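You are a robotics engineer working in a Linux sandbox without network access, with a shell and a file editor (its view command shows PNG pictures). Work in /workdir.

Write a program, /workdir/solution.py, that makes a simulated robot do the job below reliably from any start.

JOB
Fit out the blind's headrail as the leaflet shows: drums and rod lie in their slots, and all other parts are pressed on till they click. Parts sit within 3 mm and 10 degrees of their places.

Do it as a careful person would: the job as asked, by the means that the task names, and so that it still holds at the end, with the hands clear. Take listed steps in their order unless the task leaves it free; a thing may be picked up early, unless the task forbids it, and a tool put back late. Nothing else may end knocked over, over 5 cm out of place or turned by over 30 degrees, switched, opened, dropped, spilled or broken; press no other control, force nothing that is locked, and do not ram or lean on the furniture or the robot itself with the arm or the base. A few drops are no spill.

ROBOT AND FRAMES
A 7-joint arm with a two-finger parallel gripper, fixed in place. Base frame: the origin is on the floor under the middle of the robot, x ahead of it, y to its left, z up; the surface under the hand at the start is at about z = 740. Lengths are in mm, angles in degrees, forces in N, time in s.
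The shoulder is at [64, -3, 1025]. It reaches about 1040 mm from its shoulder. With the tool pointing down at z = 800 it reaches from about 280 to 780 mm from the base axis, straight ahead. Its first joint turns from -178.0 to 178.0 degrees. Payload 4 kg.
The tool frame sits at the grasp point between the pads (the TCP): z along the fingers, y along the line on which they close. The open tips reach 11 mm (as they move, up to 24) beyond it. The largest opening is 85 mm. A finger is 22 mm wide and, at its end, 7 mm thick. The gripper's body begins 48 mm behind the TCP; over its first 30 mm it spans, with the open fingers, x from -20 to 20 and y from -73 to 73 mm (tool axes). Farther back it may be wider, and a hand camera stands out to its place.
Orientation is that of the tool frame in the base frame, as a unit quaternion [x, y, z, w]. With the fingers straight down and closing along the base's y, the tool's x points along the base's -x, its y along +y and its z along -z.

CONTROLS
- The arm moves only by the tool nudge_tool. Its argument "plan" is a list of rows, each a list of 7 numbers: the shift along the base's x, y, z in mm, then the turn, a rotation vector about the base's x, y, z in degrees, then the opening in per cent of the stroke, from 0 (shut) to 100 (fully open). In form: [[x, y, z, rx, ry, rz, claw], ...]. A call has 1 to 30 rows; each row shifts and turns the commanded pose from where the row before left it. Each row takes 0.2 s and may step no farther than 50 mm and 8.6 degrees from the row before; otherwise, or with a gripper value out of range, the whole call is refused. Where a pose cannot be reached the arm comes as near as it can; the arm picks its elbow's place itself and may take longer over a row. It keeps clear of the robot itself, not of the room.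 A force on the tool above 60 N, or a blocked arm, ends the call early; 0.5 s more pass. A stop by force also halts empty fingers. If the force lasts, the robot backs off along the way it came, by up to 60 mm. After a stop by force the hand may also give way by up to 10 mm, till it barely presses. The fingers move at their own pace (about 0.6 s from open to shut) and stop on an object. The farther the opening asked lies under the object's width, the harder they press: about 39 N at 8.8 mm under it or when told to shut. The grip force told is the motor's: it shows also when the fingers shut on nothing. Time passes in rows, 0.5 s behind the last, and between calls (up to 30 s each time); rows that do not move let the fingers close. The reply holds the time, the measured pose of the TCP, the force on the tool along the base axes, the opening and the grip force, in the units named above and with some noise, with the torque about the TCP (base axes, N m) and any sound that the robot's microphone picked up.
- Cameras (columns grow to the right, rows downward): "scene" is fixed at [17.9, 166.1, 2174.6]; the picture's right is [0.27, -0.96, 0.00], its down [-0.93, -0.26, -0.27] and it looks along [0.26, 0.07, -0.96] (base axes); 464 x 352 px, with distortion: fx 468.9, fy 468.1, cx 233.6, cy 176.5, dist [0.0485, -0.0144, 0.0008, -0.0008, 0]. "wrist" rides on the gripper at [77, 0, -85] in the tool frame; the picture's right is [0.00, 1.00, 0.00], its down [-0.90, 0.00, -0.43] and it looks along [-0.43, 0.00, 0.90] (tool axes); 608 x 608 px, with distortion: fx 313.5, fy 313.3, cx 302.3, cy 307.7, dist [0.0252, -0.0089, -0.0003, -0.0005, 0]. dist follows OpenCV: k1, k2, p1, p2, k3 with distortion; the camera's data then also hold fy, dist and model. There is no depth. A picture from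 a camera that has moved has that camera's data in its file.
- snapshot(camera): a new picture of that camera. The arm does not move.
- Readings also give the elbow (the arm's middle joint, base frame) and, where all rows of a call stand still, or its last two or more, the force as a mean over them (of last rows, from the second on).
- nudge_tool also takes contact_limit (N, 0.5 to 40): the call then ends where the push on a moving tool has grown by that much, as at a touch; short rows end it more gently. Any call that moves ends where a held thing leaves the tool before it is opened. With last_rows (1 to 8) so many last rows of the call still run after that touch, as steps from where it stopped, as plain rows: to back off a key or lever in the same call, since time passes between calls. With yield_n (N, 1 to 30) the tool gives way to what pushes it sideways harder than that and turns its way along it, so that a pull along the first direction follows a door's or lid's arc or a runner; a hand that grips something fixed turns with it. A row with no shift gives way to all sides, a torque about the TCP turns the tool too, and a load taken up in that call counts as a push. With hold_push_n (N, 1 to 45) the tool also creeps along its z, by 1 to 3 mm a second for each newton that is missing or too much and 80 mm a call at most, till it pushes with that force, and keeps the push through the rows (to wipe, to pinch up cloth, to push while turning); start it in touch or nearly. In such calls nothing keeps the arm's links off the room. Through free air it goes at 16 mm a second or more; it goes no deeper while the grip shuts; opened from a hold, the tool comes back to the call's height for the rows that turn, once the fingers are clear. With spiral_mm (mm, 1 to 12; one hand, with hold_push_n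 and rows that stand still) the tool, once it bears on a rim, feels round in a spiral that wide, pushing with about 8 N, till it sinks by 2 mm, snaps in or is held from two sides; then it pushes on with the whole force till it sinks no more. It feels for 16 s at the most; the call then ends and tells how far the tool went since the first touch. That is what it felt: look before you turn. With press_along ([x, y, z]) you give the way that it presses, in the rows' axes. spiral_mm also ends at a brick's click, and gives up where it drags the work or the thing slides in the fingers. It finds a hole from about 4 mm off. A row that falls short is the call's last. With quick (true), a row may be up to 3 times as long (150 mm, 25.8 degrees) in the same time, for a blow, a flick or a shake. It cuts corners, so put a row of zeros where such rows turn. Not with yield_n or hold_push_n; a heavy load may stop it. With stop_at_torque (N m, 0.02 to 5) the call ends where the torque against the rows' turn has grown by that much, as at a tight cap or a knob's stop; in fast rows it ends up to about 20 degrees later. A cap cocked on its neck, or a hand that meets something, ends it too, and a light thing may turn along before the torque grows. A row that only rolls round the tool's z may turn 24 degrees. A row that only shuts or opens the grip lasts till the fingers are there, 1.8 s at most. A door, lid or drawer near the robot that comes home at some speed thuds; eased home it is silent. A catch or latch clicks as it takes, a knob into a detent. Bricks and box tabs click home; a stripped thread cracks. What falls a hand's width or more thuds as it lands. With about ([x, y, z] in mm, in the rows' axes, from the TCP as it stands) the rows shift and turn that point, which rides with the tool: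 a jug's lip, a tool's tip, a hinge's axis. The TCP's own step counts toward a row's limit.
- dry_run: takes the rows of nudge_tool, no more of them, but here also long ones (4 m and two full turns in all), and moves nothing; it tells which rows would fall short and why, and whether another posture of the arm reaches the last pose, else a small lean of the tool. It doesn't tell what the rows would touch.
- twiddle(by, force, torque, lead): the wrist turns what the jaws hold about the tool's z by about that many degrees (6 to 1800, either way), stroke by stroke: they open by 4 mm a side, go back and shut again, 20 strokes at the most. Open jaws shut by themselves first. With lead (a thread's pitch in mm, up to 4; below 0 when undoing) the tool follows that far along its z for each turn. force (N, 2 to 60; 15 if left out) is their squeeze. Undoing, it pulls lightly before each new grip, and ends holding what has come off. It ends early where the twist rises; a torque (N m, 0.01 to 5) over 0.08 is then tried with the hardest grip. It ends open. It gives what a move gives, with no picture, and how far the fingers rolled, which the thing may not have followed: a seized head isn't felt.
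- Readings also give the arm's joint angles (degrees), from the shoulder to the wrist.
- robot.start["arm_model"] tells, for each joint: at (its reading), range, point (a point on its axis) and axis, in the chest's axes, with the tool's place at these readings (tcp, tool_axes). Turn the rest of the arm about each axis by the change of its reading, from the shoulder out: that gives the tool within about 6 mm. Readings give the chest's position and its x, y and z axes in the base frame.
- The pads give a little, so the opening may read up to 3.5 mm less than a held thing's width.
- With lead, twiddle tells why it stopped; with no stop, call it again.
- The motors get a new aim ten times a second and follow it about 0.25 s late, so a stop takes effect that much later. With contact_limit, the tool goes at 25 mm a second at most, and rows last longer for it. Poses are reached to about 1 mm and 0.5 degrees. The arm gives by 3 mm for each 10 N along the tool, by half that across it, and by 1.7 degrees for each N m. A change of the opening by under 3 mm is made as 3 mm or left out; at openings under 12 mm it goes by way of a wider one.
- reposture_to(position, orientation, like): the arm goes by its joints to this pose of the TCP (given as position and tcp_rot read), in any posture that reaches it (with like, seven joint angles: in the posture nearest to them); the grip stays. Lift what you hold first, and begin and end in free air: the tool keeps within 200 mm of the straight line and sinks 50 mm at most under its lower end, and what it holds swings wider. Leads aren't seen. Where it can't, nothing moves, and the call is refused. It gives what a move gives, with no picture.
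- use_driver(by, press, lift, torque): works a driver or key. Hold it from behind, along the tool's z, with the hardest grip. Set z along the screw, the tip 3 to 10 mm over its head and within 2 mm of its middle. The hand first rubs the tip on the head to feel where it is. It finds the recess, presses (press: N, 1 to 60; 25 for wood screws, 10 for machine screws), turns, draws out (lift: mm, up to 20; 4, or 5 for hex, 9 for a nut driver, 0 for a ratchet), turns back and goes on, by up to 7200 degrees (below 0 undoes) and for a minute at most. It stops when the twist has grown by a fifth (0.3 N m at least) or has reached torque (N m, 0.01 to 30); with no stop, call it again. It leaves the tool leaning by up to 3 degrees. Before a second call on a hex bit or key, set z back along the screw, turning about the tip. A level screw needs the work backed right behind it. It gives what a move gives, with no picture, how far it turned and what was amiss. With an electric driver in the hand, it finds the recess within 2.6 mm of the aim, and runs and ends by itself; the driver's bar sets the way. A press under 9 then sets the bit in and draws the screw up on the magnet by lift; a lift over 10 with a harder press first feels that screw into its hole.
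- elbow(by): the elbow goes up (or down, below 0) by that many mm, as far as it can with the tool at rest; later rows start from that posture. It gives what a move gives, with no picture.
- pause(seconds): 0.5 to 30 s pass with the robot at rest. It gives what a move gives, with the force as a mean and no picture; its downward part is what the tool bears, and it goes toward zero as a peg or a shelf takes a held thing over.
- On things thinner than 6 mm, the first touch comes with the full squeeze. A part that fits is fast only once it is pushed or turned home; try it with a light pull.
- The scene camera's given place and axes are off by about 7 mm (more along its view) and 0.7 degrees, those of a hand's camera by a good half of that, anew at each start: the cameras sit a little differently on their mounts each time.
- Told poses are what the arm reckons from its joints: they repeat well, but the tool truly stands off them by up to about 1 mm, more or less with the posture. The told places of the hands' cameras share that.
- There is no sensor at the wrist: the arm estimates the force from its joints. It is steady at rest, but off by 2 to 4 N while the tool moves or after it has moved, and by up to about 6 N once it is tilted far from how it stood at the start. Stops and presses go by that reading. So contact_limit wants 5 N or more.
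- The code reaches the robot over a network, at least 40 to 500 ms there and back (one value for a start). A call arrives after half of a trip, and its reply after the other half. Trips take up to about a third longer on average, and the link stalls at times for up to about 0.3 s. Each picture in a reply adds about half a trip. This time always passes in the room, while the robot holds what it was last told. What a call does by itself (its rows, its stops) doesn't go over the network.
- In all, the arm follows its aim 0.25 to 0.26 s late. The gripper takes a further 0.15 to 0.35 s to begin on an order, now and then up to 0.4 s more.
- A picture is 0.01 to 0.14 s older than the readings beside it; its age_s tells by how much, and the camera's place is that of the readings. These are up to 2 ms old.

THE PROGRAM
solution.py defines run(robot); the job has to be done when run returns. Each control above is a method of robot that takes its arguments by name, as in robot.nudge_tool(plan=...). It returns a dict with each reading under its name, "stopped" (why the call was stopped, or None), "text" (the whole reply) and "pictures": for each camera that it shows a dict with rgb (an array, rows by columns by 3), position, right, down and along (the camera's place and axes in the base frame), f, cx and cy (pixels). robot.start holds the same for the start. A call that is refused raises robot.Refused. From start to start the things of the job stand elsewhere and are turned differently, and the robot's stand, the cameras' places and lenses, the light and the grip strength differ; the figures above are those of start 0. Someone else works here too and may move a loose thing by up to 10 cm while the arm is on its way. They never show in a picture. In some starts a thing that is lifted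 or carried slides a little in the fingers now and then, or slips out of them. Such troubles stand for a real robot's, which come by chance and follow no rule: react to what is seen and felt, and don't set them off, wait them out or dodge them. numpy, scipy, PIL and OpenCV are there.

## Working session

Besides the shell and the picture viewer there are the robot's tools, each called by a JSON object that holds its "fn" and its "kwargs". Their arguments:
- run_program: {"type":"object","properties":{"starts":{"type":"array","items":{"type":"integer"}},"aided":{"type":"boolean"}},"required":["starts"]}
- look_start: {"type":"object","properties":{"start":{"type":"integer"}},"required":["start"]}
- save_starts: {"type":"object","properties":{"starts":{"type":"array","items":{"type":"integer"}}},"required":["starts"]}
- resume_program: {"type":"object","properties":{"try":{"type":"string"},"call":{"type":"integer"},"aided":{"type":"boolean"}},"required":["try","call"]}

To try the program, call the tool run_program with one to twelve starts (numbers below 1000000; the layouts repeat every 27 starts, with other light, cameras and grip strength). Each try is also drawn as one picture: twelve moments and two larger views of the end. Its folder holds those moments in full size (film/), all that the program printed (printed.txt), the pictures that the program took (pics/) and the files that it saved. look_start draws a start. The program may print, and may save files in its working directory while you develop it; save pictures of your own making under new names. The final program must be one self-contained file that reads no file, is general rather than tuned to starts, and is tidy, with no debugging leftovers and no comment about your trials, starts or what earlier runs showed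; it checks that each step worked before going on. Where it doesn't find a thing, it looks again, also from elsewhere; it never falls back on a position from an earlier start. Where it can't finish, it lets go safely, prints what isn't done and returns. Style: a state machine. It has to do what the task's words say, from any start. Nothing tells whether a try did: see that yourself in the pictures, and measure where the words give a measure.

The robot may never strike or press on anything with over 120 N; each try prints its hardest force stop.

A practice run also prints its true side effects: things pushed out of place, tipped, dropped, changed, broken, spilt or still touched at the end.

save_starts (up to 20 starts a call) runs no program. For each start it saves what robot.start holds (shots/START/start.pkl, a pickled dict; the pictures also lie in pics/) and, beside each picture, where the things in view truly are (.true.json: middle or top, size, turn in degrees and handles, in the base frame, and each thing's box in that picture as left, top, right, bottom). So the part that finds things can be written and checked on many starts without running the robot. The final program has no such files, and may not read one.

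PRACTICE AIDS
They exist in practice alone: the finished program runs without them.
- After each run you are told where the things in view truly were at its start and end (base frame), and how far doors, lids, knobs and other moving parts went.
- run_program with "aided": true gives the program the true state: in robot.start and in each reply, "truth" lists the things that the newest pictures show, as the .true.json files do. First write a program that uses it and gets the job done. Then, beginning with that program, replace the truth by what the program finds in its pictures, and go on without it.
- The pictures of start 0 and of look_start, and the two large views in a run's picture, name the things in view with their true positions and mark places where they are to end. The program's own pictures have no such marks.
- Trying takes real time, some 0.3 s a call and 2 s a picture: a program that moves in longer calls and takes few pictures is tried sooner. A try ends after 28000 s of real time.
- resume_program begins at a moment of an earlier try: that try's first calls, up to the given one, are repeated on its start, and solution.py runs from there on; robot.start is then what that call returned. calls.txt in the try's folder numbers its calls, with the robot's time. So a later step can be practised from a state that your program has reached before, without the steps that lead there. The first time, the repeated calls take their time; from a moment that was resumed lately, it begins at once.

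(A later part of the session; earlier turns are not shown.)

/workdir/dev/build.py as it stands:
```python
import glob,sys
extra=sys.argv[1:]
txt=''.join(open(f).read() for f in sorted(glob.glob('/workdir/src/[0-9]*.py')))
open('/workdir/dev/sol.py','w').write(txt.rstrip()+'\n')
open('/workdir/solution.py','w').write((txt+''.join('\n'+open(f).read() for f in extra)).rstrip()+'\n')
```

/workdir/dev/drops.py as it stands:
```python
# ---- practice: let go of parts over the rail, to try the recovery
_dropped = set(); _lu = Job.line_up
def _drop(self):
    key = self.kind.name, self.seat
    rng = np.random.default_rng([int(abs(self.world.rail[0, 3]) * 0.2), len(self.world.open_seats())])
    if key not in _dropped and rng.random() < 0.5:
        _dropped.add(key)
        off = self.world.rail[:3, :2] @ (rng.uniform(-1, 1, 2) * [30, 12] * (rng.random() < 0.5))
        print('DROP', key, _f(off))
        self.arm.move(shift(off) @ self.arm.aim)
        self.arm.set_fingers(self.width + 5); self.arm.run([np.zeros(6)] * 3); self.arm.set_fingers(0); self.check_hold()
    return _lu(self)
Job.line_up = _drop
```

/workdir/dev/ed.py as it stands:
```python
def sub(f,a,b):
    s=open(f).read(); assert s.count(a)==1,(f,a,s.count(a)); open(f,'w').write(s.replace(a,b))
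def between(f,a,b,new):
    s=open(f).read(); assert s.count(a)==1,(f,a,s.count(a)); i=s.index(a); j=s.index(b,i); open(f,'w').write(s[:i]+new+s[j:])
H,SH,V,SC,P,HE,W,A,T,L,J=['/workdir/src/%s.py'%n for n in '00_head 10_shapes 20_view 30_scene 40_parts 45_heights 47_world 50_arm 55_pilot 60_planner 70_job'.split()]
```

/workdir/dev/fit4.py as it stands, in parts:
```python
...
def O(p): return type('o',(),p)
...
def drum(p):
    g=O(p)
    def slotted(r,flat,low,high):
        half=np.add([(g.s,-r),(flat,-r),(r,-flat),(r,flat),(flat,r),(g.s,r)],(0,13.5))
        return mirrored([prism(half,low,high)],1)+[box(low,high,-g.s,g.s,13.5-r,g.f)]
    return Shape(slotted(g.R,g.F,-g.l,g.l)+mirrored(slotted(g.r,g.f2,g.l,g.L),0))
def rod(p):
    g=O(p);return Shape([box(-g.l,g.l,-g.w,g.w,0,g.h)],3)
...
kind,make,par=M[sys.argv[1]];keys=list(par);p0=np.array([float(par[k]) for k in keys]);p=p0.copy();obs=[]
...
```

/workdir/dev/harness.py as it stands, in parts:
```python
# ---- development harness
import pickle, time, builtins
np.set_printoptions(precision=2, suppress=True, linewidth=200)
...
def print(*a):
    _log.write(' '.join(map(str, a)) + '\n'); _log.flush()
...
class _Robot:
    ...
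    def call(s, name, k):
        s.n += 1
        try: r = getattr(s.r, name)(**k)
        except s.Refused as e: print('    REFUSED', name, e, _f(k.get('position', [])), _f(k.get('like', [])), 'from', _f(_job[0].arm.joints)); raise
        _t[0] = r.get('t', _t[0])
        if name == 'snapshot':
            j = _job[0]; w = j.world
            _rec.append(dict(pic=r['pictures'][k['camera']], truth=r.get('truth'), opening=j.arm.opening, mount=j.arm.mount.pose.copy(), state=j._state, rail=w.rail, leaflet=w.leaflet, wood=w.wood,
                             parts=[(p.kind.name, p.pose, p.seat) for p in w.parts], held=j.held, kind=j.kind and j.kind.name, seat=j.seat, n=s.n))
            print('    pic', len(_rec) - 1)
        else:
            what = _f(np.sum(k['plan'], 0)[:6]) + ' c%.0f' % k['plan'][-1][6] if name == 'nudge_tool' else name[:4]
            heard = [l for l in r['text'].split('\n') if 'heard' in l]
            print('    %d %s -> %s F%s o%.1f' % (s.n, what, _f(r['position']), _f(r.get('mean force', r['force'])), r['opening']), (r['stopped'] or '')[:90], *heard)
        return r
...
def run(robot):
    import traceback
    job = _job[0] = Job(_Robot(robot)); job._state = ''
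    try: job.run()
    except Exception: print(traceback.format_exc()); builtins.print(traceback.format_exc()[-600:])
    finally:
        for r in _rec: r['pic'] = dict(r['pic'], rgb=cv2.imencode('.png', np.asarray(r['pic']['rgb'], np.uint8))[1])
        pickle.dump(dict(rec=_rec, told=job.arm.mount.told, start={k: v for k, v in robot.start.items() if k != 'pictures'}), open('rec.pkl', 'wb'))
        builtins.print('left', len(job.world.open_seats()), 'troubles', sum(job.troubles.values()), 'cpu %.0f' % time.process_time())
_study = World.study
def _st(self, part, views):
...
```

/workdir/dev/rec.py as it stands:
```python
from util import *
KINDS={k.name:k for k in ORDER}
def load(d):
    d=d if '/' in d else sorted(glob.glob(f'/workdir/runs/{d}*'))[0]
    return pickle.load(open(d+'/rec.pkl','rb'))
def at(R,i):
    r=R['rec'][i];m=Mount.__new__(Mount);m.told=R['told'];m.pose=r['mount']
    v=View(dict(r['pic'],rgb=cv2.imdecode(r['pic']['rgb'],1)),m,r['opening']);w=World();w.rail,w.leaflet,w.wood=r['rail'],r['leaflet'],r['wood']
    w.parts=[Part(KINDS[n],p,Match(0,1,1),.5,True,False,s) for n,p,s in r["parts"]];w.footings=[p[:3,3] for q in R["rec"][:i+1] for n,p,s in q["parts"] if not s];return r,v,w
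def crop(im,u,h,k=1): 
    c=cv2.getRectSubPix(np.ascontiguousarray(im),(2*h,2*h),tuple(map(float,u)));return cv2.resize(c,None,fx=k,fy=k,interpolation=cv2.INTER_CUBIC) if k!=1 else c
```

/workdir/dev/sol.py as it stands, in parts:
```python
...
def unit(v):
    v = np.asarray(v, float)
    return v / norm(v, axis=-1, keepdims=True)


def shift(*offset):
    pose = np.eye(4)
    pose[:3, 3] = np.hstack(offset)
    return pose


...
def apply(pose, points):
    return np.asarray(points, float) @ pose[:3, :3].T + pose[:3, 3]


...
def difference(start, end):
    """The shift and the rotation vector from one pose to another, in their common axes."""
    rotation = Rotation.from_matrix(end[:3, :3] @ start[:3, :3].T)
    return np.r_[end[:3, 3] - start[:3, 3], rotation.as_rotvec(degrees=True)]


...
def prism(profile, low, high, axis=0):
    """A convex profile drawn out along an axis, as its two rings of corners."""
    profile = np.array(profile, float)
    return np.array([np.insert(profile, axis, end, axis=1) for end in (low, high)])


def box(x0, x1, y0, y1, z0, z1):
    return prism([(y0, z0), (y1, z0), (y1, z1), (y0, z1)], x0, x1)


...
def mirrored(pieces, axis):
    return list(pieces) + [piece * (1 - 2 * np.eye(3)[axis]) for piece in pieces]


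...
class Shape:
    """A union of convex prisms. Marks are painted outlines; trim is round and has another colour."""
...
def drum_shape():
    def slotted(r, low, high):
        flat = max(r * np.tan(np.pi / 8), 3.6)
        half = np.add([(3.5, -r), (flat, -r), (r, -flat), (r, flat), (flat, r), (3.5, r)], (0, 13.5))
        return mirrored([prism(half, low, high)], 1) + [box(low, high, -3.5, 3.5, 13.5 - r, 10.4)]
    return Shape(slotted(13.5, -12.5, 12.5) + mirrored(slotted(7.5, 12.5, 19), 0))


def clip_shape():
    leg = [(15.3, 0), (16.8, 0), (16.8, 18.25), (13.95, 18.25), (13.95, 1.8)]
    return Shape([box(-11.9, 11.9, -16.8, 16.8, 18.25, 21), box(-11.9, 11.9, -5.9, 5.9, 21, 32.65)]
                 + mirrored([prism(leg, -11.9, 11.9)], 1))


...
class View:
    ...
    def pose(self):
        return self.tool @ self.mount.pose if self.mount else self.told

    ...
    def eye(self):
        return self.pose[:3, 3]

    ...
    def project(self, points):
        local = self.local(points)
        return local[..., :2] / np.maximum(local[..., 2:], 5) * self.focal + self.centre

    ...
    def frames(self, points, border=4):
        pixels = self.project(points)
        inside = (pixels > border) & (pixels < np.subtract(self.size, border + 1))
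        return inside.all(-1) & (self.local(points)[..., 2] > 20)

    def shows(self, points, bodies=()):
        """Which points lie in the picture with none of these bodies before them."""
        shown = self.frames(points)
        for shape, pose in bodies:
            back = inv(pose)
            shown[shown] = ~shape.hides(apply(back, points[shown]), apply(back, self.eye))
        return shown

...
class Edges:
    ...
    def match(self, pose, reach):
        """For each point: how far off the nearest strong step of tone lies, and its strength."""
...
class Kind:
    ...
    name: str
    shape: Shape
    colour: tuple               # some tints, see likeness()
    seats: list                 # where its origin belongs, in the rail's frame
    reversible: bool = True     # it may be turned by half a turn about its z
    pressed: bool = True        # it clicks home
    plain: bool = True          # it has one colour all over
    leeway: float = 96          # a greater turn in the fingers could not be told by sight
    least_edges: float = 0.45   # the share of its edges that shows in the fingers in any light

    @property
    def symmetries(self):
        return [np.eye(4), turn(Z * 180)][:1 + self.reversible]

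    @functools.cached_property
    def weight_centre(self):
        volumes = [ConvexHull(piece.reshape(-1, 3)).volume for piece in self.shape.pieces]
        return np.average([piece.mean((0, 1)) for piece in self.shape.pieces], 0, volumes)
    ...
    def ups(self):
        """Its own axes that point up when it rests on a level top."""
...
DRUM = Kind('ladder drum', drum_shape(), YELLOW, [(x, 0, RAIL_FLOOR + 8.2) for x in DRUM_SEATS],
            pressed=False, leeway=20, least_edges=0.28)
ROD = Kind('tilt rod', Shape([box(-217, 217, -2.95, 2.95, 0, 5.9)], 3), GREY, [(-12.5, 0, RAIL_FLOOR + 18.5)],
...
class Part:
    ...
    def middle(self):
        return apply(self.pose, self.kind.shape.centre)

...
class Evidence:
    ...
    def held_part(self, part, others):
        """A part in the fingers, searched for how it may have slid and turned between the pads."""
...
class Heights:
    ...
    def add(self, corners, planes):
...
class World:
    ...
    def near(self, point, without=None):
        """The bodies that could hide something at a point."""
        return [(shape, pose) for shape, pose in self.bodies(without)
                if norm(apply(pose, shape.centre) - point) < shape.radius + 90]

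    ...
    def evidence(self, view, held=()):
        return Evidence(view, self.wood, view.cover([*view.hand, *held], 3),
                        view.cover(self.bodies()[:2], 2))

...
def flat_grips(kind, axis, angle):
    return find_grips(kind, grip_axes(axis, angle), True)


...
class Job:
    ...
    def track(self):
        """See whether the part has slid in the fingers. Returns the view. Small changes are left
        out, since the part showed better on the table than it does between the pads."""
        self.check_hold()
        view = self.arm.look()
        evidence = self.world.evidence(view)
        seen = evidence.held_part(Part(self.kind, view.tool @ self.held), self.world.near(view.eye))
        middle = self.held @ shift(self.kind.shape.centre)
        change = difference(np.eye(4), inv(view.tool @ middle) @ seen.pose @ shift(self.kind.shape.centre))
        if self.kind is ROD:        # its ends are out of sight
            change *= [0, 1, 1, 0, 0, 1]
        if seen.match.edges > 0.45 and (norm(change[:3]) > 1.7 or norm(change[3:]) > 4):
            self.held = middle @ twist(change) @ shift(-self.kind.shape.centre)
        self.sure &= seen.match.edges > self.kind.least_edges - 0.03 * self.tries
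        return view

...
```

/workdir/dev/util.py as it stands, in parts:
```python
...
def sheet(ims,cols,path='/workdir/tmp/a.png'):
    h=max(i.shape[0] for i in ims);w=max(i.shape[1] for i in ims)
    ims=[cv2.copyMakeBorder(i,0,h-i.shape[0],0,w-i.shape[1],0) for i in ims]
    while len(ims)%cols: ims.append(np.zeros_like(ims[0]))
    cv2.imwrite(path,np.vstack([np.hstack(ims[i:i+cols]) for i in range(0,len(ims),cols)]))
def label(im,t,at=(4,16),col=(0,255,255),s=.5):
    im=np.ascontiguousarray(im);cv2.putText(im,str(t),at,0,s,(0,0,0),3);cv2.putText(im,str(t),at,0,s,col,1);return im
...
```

View /workdir/tmp/a.png

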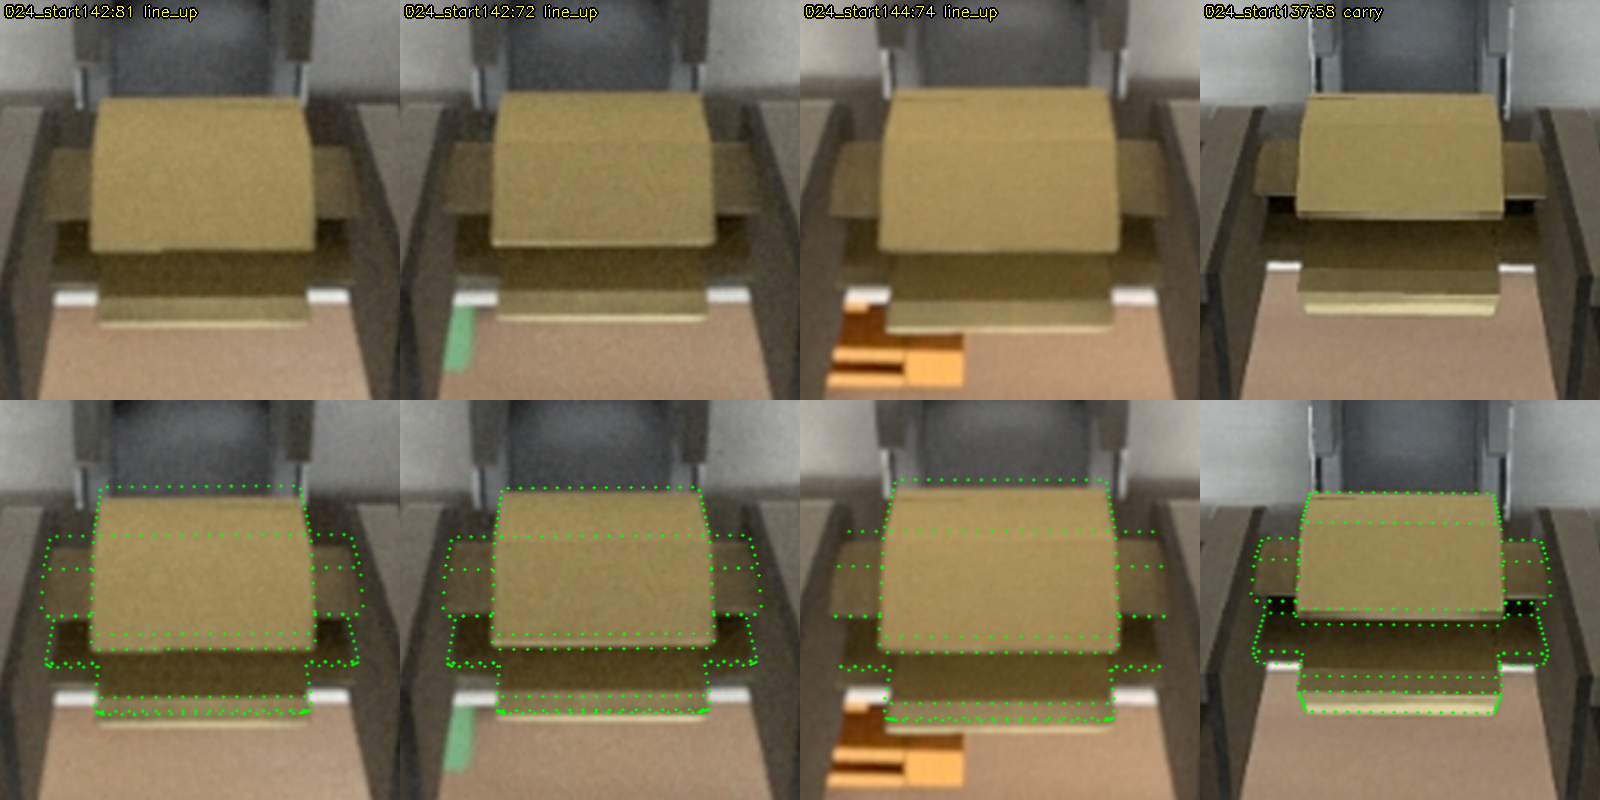

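```bash
cd /workdir/dev; cat util.py fit4.py; ls ../runs/02[2-4]*/rec.pkl | wc -l
```

```text
import sys,json,pickle,glob,os,time
sys.path.insert(0,'/workdir/dev')
from sol import *
import sol
np.set_printoptions(precision=2,suppress=True,linewidth=160)
def loadpic(path):
    p=json.load(open(path.replace('.png','.json')));p['rgb']=cv2.imread(path)[:,:,::-1].copy();return p
def start(n): return pickle.load(open(f'/workdir/shots/{n}/start.pkl','rb'))
def tool0(s):
    m=s['arm_model'];T=np.eye(4);a=np.array(m['tool_axes']);return frame(np.add(m['tcp'],s['chest position']),a[2],a[0])
def overlay(view,bodies,k=1,col=(0,255,0),img=None,others=(),gamma=1):
    o=img if img is not None else cv2.resize((255*(view.rgb[:,:,::-1]/255)**gamma).astype(np.uint8),None,fx=k,fy=k,interpolation=cv2.INTER_CUBIC)
    for sh,T in bodies:
        e=Edges(view,sh,T,others)
        if len(e):
            for u in (e.place(T)[1]+.5)*k-.5: cv2.circle(o,tuple(int(round(a*8)) for a in u),5 if k<2 else 8,col,-1,cv2.LINE_AA,3)
    return o
def sheet(ims,cols,path='/workdir/tmp/a.png'):
    h=max(i.shape[0] for i in ims);w=max(i.shape[1] for i in ims)
    ims=[cv2.copyMakeBorder(i,0,h-i.shape[0],0,w-i.shape[1],0) for i in ims]
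    while len(ims)%cols: ims.append(np.zeros_like(ims[0]))
    cv2.imwrite(path,np.vstack([np.hstack(ims[i:i+cols]) for i in range(0,len(ims),cols)]))
def label(im,t,at=(4,16),col=(0,255,255),s=.5):
    im=np.ascontiguousarray(im);cv2.putText(im,str(t),at,0,s,(0,0,0),3);cv2.putText(im,str(t),at,0,s,col,1);return im
SETS=sorted(glob.glob('/workdir/runs/00[78]_start*'),key=lambda d:int(d.split('start')[1]))
def dataset(d):
    D=pickle.load(open(d+'/data.pkl','rb'));m=Mount.__new__(Mount);m.told=D['told'];m.pose=D['mount']
    D['views']=[View(p,m,o) for p,t,o in D['log']];D['truth']=[t for p,t,o in D['log']];D['n']=int(d.split('start')[1]);return D
def topdown(v,T,x0,x1,y0,y1,z,k=2):
    P=grid(np.arange(y1,y0,-1/k),np.arange(x0,x1,1/k),[z])[:,[1,0,2]].reshape(len(np.arange(y1,y0,-1/k)),-1,3)
    return read(np.ascontiguousarray(v.rgb[:,:,::-1]),v.project(apply(T,P)),cv2.INTER_CUBIC)
# refine a part's dimensions on recorded pictures: fit4.py kind run...
from rec import *
from scipy.sparse import lil_matrix
def O(p): return type('o',(),p)
def clip(p):
    g=O(p);leg=[(g.wi+g.c,0),(g.wo,0),(g.wo,g.h),(g.wi,g.h),(g.wi,g.cz)]
    return Shape([box(-g.lb,g.lb,-g.wo,g.wo,g.h,g.hb),box(-g.lt,g.lt,-g.wt,g.wt,g.hb,g.H)]+mirrored([prism(leg,-g.lb,g.lb)],1))
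def lock(p):
    g=O(p);foot=[(-g.w+g.c,0),(g.w-g.c,0),(g.w,g.cz),(g.w,g.h),(-g.w,g.h),(-g.w,g.cz)]
    return Shape([prism(foot,-g.l,g.l)]+mirrored([box(-g.l,g.l,g.wi,g.w,g.h,g.H)],1),trim=mirrored([prism(ring(g.r,g.rx,g.rz),-g.wi,g.wi,1)],0))
def gear(p):
    g=O(p);foot=[(-g.w+g.c,0),(g.w-g.c,0),(g.w,g.cz),(g.w,g.h),(-g.w,g.h),(-g.w,g.cz)];cheek=[(g.s,g.h),(g.w,g.h),(g.w,g.H),(g.s+g.sc,g.H),(g.s,g.H-g.sz)]
    return Shape([prism(foot,-g.l,g.l),box(-g.l,g.b,-g.s,g.s,g.h,g.bh)]+mirrored([prism(cheek,-g.l,g.l)],1))
def brace(p):
    g=O(p);return Shape([prism([(-g.w+g.c,0),(g.w-g.c,0),(g.w,g.cz),(g.w,g.H),(-g.w,g.H),(-g.w,g.cz)],-g.l,g.l)])
def cradle(p):
    g=O(p);horn=prism([(g.s,g.h),(g.w,g.h),(g.w,g.H),(g.s+g.sc,g.H),(g.s,g.H-g.sz)],g.li,g.l)
    return Shape([box(-g.l,g.l,-g.w,g.w,0,g.f)]+mirrored([box(g.li,g.l,-g.w,g.w,g.f,g.h)]+mirrored([horn],1),0))
def hook(p):
    g=O(p);leg=[(g.s+g.c,0),(g.w,0),(g.w,g.h),(g.s,g.h),(g.s,g.cz)]
    return Shape([box(-g.l,g.l,-g.w,g.w,g.h,g.H),box(-g.l,g.l,-g.o,-g.w,g.z0,g.f),box(-g.l,g.l,-g.o,-g.i,g.f,g.lip)]+mirrored([prism(leg,-g.l,g.l)],1))
def drum(p):
    g=O(p)
    def slotted(r,flat,low,high):
        half=np.add([(g.s,-r),(flat,-r),(r,-flat),(r,flat),(flat,r),(g.s,r)],(0,13.5))
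        return mirrored([prism(half,low,high)],1)+[box(low,high,-g.s,g.s,13.5-r,g.f)]
    return Shape(slotted(g.R,g.F,-g.l,g.l)+mirrored(slotted(g.r,g.f2,g.l,g.L),0))
def rod(p):
    g=O(p);return Shape([box(-g.l,g.l,-g.w,g.w,0,g.h)],3)
M={'clip':(CLIP,clip,dict(wi=13.95,wo=16.85,c=1.8,cz=1.8,h=18,hb=20.8,H=32.5,lb=12,lt=12,wt=5.9)),
'lock':(LOCK,lock,dict(w=24.3,c=1.2,cz=1.6,h=30,H=45.6,l=16,wi=12.8,r=4,rx=8,rz=38)),
'gear':(GEAR,gear,dict(w=24.4,c=1.2,cz=1.2,h=18.5,H=45.8,l=15,s=3.45,sc=1.8,sz=1.8,b=-10.5,bh=44)),
'brace':(BRACE,brace,dict(w=24.8,c=1.5,cz=2.5,H=47.5,l=7)),
'cradle':(CRADLE,cradle,dict(s=8.2,h=14.2,w=24.4,H=30,sc=1.4,sz=1.4,li=13.5,l=17,f=3.2)),
'hook':(HOOK,hook,dict(s=1.75,c=1.2,cz=1.2,w=4.9,h=17.85,H=29.6,l=10,o=18,i=15,f=3,z0=0,lip=10.6)),
'drum':(DRUM,drum,dict(s=3.5,f=10.35,R=13.5,F=5.6,r=7.6,f2=3.6,l=12.5,L=19)),
'rod':(ROD,rod,dict(l=217,w=3,h=6))}
kind,make,par=M[sys.argv[1]];keys=list(par);p0=np.array([float(par[k]) for k in keys]);p=p0.copy();obs=[]
for run in sys.argv[2:]:
  R=load(run);last=None
  for i,r in enumerate(R['rec']):
    if r['wood'] is None: continue
    first=r['held'] is not None and last is None;last=r['held'];r,v,w=at(R,i);ev=None
    c=[(Part(kind,v.tool@r['held']),'hand')] if first and r['kind']==kind.name else []
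    c+=[(q,'seat' if q.seat else 'table') for q in w.parts if q.kind is kind and norm(q.middle-v.eye)<215 and v.frames(q.middle,50)]
    for q,where in c:
        ev=ev or w.evidence(v);o=w.near(q.middle,q)+([(KINDS[r['kind']].shape,v.tool@r['held'])] if r['held'] is not None and where!='hand' else [])
        if where=='seat': continue
        s=ev.refine(q,o,*((AS_GRIPPED,v.tool) if where=='hand' else ()))
        if s.match.edges>.55 and s.match.shading>(.8 if kind is DRUM and where!='hand' else -9) and len(Edges(v,*s.body,o))>60: obs.append([v,s.pose,where,o,np.zeros(6),f'{run}:{i}'])
print(len(obs),'views',sum(o[2]=='hand' for o in obs),'in hand')
def segs(sh): return np.array([s for a,b in sh.pieces for s in sides_of(a)+sides_of(b)+list(zip(a,b))])
for reach in (2,2,1.5,1.5,1.5):
    sh=make(dict(zip(keys,p)));S=segs(sh);dS=[(segs(make(dict(zip(keys,p+np.eye(len(p))[j]*.01))))-S)/.01 for j in range(len(p))]
    n=len(p)+6*len(obs);H=np.zeros((n,n));g=np.zeros(n);res=[];sup=[]
    for k,(v,T,where,o,st,_) in enumerate(obs):
        e=Edges(v,sh,T,o);world,slope,off,wt=e.equations(T,reach)
        d=S[:,1]-S[:,0];t=np.clip(((e.points[:,None]-S[:,0])*d).sum(2)/np.maximum((d*d).sum(1),1e-9),0,1);dist=norm(S[:,0]+t[...,None]*d-e.points[:,None],axis=2);j=dist.argmin(1);t=t[np.arange(len(j)),j][:,None]
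        A=np.array([((D[j,0]*(1-t)+D[j,1]*t)@T[:3,:3].T*slope).sum(1) for D in dS]).T
        ax=v.tool if where=='hand' else np.eye(4);piv=frame(apply(T,sh.centre),ax[:3,2],ax[:3,0]);J=np.c_[A,jacobian(world,slope,piv)]
        wt=wt/(1+(off/(.3*reach))**2)*(3 if where=='hand' else 1);ix=np.r_[:len(p),len(p)+6*k+np.arange(6)]
        H[np.ix_(ix,ix)]+=J.T@(J*wt[:,None]);g[ix]+=J.T@(wt*off);pr=(1.5/np.array((1,.4,.4,.3,.3,.3) if where=='hand' else (5,5,.6,.15,.15,15)))**2
        H[ix[-6:],ix[-6:]]+=pr;g[ix[-6:]]-=pr*st;res.append(off[wt>.2]);sup.append(e.support(T).mean());obs[k].append(piv)
    H[range(len(p)),range(len(p))]+=3;g[:len(p)]-=3*(p-p0);x=np.linalg.solve(H,g);p=p+x[:len(p)]
    for k,o in enumerate(obs): piv=o.pop();s=x[len(p)+6*k:][:6];o[4]=o[4]+s;o[1]=piv@twist(s)@inv(piv)@o[1]
    print('res %.3f support %.3f'%(np.median(abs(np.concatenate(res))),np.mean(sup)),end='; ')
print();print(' '.join('%s=%.2f(%+.2f)'%(k,a,a-b) for k,a,b in zip(keys,p,p0)))
sh=make(dict(zip(keys,p)));pick=sorted(obs,key=lambda o:(o[2]!='hand',norm(o[1][:3,3]-o[0].eye)));nh=min(4,sum(o[2]=='hand' for o in obs));pick=pick[:nh]+[o for o in pick if o[2]!='hand'][:16:2][:8-nh]
ims=[]
for v,T,where,o,st,name in pick:
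    m=apply(T,sh.centre);z=int(np.clip(round(150/(min(sh.radius,40)*v.focal[0]/v.local(m)[2])),2,6));ims.append(label(crop(overlay(v,[(sh,T)],k=z,others=o,gamma=.6),v.project(m)*z,190),name))
sheet(ims,4,'/workdir/tmp/%s.png'%sys.argv[1])
20
```

```bash
cd /workdir/dev; export OMP_NUM_THREADS=1; cat > t57.py <<'E'
from rec import *
c=[]
for run in sys.argv[1:]:
  R=load(run)
  for i,r in enumerate(R['rec']):
    if r['wood'] is None or r['kind']!='ladder drum': continue
    r,v,w=at(R,i)
    for q in w.parts:
        if q.kind is DRUM and v.shows(q.middle[None],v.hand)[0] and v.frames(q.middle,70) and norm(q.middle-v.eye)<200:
            e=unit(apply(inv(q.pose),v.eye)-DRUM.shape.centre)
            c.append((norm(q.middle-v.eye),e,v,q,f'{run[-3:]}:{i}'))
print(len(c))
c.sort(key=lambda o:-abs(o[1][0])+o[0]/400);ims=[]
for d,e,v,q,n in c[:5]+[o for o in c if o[1][2]>.5 and abs(o[1][0])>.3][:5]:
    k=int(round(7*d/185));raw=cv2.resize((255*(v.rgb[:,:,::-1]/255)**.8).astype(np.uint8),None,fx=k,fy=k,interpolation=cv2.INTER_LANCZOS4)
    ims.append(label(crop(raw,v.project(q.middle)*k,190),n+str(e)))
sheet(ims,5)
E
python3 t57.py 024_start135 024_start137 024_start138 024_start158 023_start130 023_start132 023_start134 022_start122 022_start124
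```

```text
155
```

View /workdir/tmp/a.png

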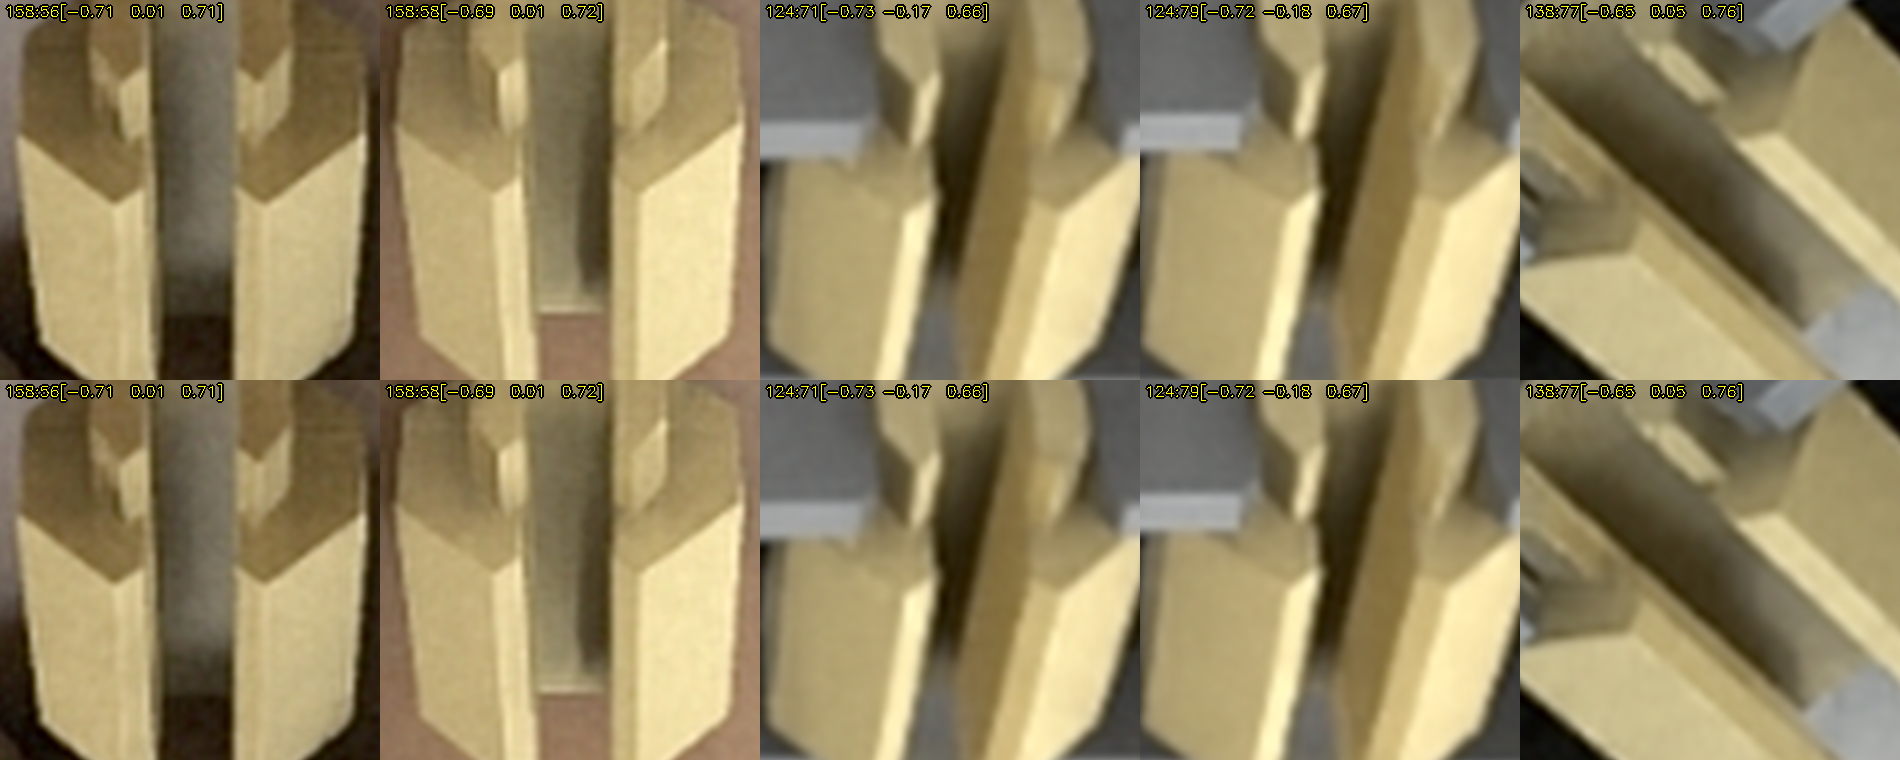

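```bash
cd /workdir/dev; export OMP_NUM_THREADS=1; python3 - <<'E'
from ed import *
between('fit4.py','def drum(p):','def rod(p):','''def drum(p):
    g=O(p)
    def slotted(r,flat,side,py,pz,sz,low,high,b):
        half=np.add([(g.s,-b),(flat,-b),(r,-side),(r,side),(py,pz),(g.s,sz)],(0,13.5))
        return mirrored([prism(half,low,high)],1)+[box(low,high,-g.s,g.s,13.5-b,g.f)]
    return Shape(slotted(g.R,g.F,g.S,g.PY,g.PZ,g.SZ,-g.l,g.l,13.5)+mirrored(slotted(g.r,g.f2,g.s2,g.py,g.pz,g.sz,g.l,g.L,g.b),0))
''')
sub('fit4.py',"dict(s=3.5,f=10.35,R=13.5,F=5.6,r=7.6,f2=3.6,l=12.5,L=19)","dict(s=3.5,f=10.35,R=13.5,F=5.6,S=5.6,PY=5.5,PZ=13.5,SZ=11.5,r=7.5,f2=3.6,s2=3.1,py=5,pz=5.8,sz=4,b=7.5,l=12.5,L=19)")
sub('fit4.py',"    if r['wood'] is None: continue\n","    if r['wood'] is None or r['kind']!=kind.name: last=None; continue\n")
sub('fit4.py',"s.match.edges>.55","s.match.edges>(.55 if where!='hand' else .3)")
E
python3 fit4.py drum 024_start135 024_start137 024_start138 024_start158 024_start142 024_start144 023_start130 023_start132 023_start134 022_start122 022_start124
```

```text
198 views 40 in hand
res 0.290 support 0.711; res 0.243 support 0.760; res 0.217 support 0.773; res 0.216 support 0.774; res 0.215 support 0.776; 
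s=3.38(-0.12) f=10.55(+0.20) R=13.59(+0.09) F=5.61(+0.01) S=5.65(+0.05) PY=5.60(+0.10) PZ=13.42(-0.08) SZ=11.80(+0.30) r=7.58(+0.08) f2=3.40(-0.20) s2=3.18(+0.08) py=5.07(+0.07) pz=7.15(+1.35) sz=4.36(+0.36) b=7.60(+0.10) l=12.54(+0.04) L=18.87(-0.13)
```

View /workdir/tmp/drum.png

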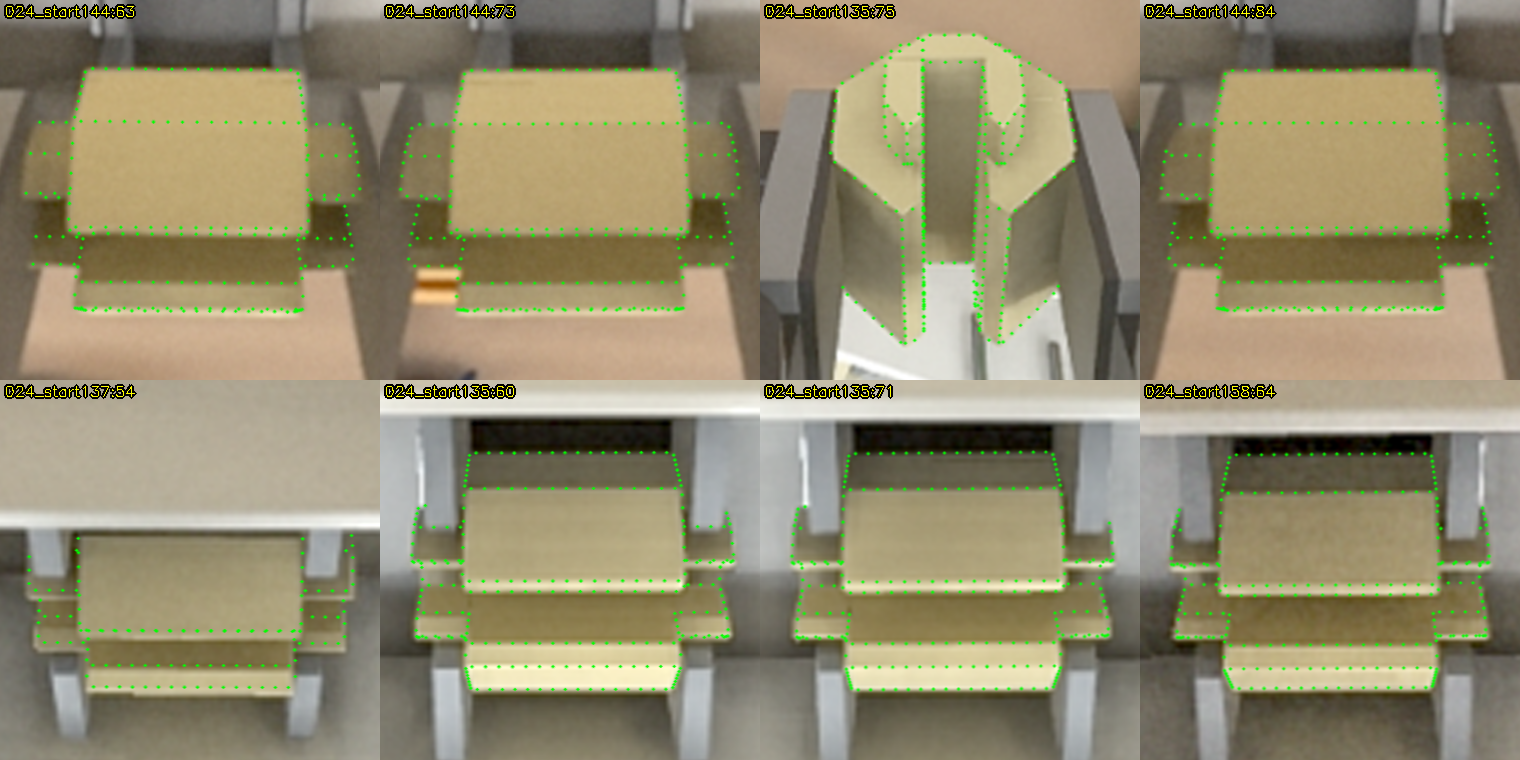

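```bash
cd /workdir/dev; export OMP_NUM_THREADS=1; cp -r ../src ../src_v21; python3 - <<'E'
from ed import *
between(SH,'def drum_shape():','def clip_shape():','''def drum_shape():
    def slotted(radius, flat, ridge, mouth, low, high):
        half = [(3.4, -radius), (max(flat, 3.5), -radius), (radius, -flat), (radius, flat), ridge, (3.4, mouth)]
        return (mirrored([prism(np.add(half, (0, 13.55)), low, high)], 1)
                + [box(low, high, -3.4, 3.4, 13.55 - radius, 10.55)])
    return Shape(slotted(13.55, 5.6, (5.6, 13.5), 11.8, -12.5, 12.5)
                 + mirrored(slotted(7.6, 3.2, (5.05, 7.2), 4.4, 12.5, 18.9), 0))


''')
E
cd ..; python3 dev/build.py dev/harness.py; cd dev; cat > t58.py <<'E'
# replay drum tracking from the pose held at grasp
from rec import *
print(DRUM.ups.round(2).tolist(),DRUM.turn_counts)
for run in sys.argv[1:]:
  R=load(run);H=None
  for i,r in enumerate(R['rec']):
    if r['held'] is None or r['kind']!='ladder drum': H=None;continue
    if H is None: H=r['held']
    r,v,w=at(R,i);p=Part(DRUM,v.tool@H);s=w.evidence(v).held_part(p,w.near(v.eye));m=H@shift(DRUM.shape.centre)
    c=difference(np.eye(4),inv(v.tool@m)@s.pose@shift(DRUM.shape.centre))
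    print(run[-3:],i,r['state'],c.round(1),'e %.2f'%s.match.edges,'<<'*int(norm(c[:3])>1.7 or norm(c[3:])>4))
E
python3 t58.py 024_start135 024_start137 024_start138 024_start158 024_start142 024_start144 023_start114 023_start130 023_start132 022_start125 022_start127 022_start128 022_start129 > ../tmp/o.txt; head -1 ../tmp/o.txt; grep '<<' ../tmp/o.txt; grep -vc '<<' ../tmp/o.txt; awk '{for(i=1;i<=NF;i++) if($i=="e") print $(i+1)}' ../tmp/o.txt | sort -n | awk '{a[NR]=$1} END{print a[1],a[int(NR*.1)],a[int(NR/2)],a[NR]}'
```

```text
[[0.7, 0.0, -0.71], [1.0, 0.0, -0.0], [0.0, 0.7, -0.71], [0.0, 0.0, -1.0], [-0.7, 0.0, -0.71], [-0.0, 1.0, -0.0], [0.0, 0.71, 0.71], [-0.0, -0.7, -0.71], [0.0, -1.0, 0.0], [0.0, 0.0, 1.0], [-0.0, -0.71, 0.71], [-1.0, -0.0, 0.0]] [2 1 2 2 2 1 1 2 1 0 1 1]
135 64 carry [-0.6 -0.  -2.4  0.6 -0.9  0.2] e 0.79 <<
158 57 carry [ 0.2 -0.1 -2.1  0.1 -1.7 -0.1] e 0.74 <<
142 81 line_up [ 0.   1.8 -0.4 -0.5 -0.   0.1] e 0.62 <<
142 82 line_up [ 0.   1.8 -0.4 -0.6 -0.   0. ] e 0.63 <<
142 84 recover [-0.1  1.7 -0.3 -0.6  0.  -0. ] e 0.62 <<
142 86 line_up [-0.   1.8 -0.3 -0.6 -0.   0. ] e 0.62 <<
142 87 line_up [-0.   1.8 -0.4 -0.5 -0.   0. ] e 0.61 <<
132 68 carry [ 0.   0.1 -3.1  4.7  0.   0.1] e 0.61 <<
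132 69 line_up [-0.  -0.5 -3.6  4.   0.   0. ] e 0.64 <<
127 55 carry [ 0.1  0.6 -1.1 -5.3  0.1 -0.1] e 0.64 <<
127 56 line_up [ 0.   0.8 -1.1 -4.4  0.2 -0.3] e 0.65 <<
127 62 line_up [-0.  -0.1 -0.8  4.1 -0.1 -0. ] e 0.64 <<
127 69 line_up [ 0.1 -1.1 -1.7  3.8  0.   0.1] e 0.62 <<
128 64 carry [-0.  -0.  -1.2  5.3  0.1  0. ] e 0.63 <<
111
0.58 0.61 0.68 0.81
```

```bash
cd /workdir/dev; export OMP_NUM_THREADS=1; python3 - <<'E'
from ed import *
sub(P,"    least_edges: float = 0.45   # the share of its edges that shows in the fingers in any light\n","")
sub(P,"pressed=False, leeway=20, least_edges=0.28)","pressed=False, leeway=20)")
sub(J,"self.kind.least_edges - 0.03 * self.tries","0.45 - 0.03 * self.tries")
h='harness.py'
sub(h,"_rec.append(dict(pic=r['pictures'][k['camera']], truth","p = r['pictures'][k['camera']]\n            _rec.append(dict(pic=dict(p, rgb=cv2.imencode('.png', np.asarray(p['rgb'], np.uint8))[1]), truth")
sub(h,"        for r in _rec: r['pic'] = dict(r['pic'], rgb=cv2.imencode('.png', np.asarray(r['pic']['rgb'], np.uint8))[1])\n","")
sub(h,"'cpu %.0f' % time.process_time())\n_study","'cpu %.0f' % time.process_time(), 'MB', resource.getrusage(resource.RUSAGE_SELF).ru_maxrss >> 10)\n_study")
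sub(h,"import pickle, time, builtins","import pickle, time, builtins, resource")
E
cd ..; python3 dev/build.py dev/harness.py dev/drops.py; cd dev; python3 - <<'E'
from util import *
for ax in range(3):
    print(ax,[ (a,len(flat_grips(DRUM,ax,a)[0])) for a in range(0,360,45)])
E
```

```text
0 [(0, 247), (45, 219), (90, 218), (135, 178), (180, 217), (225, 178), (270, 218), (315, 219)]
1 [(0, 232), (45, 223), (90, 255), (135, 223), (180, 232), (225, 226), (270, 265), (315, 226)]
2 [(0, 72), (45, 53), (90, 55), (135, 53), (180, 72), (225, 53), (270, 55), (315, 53)]
```

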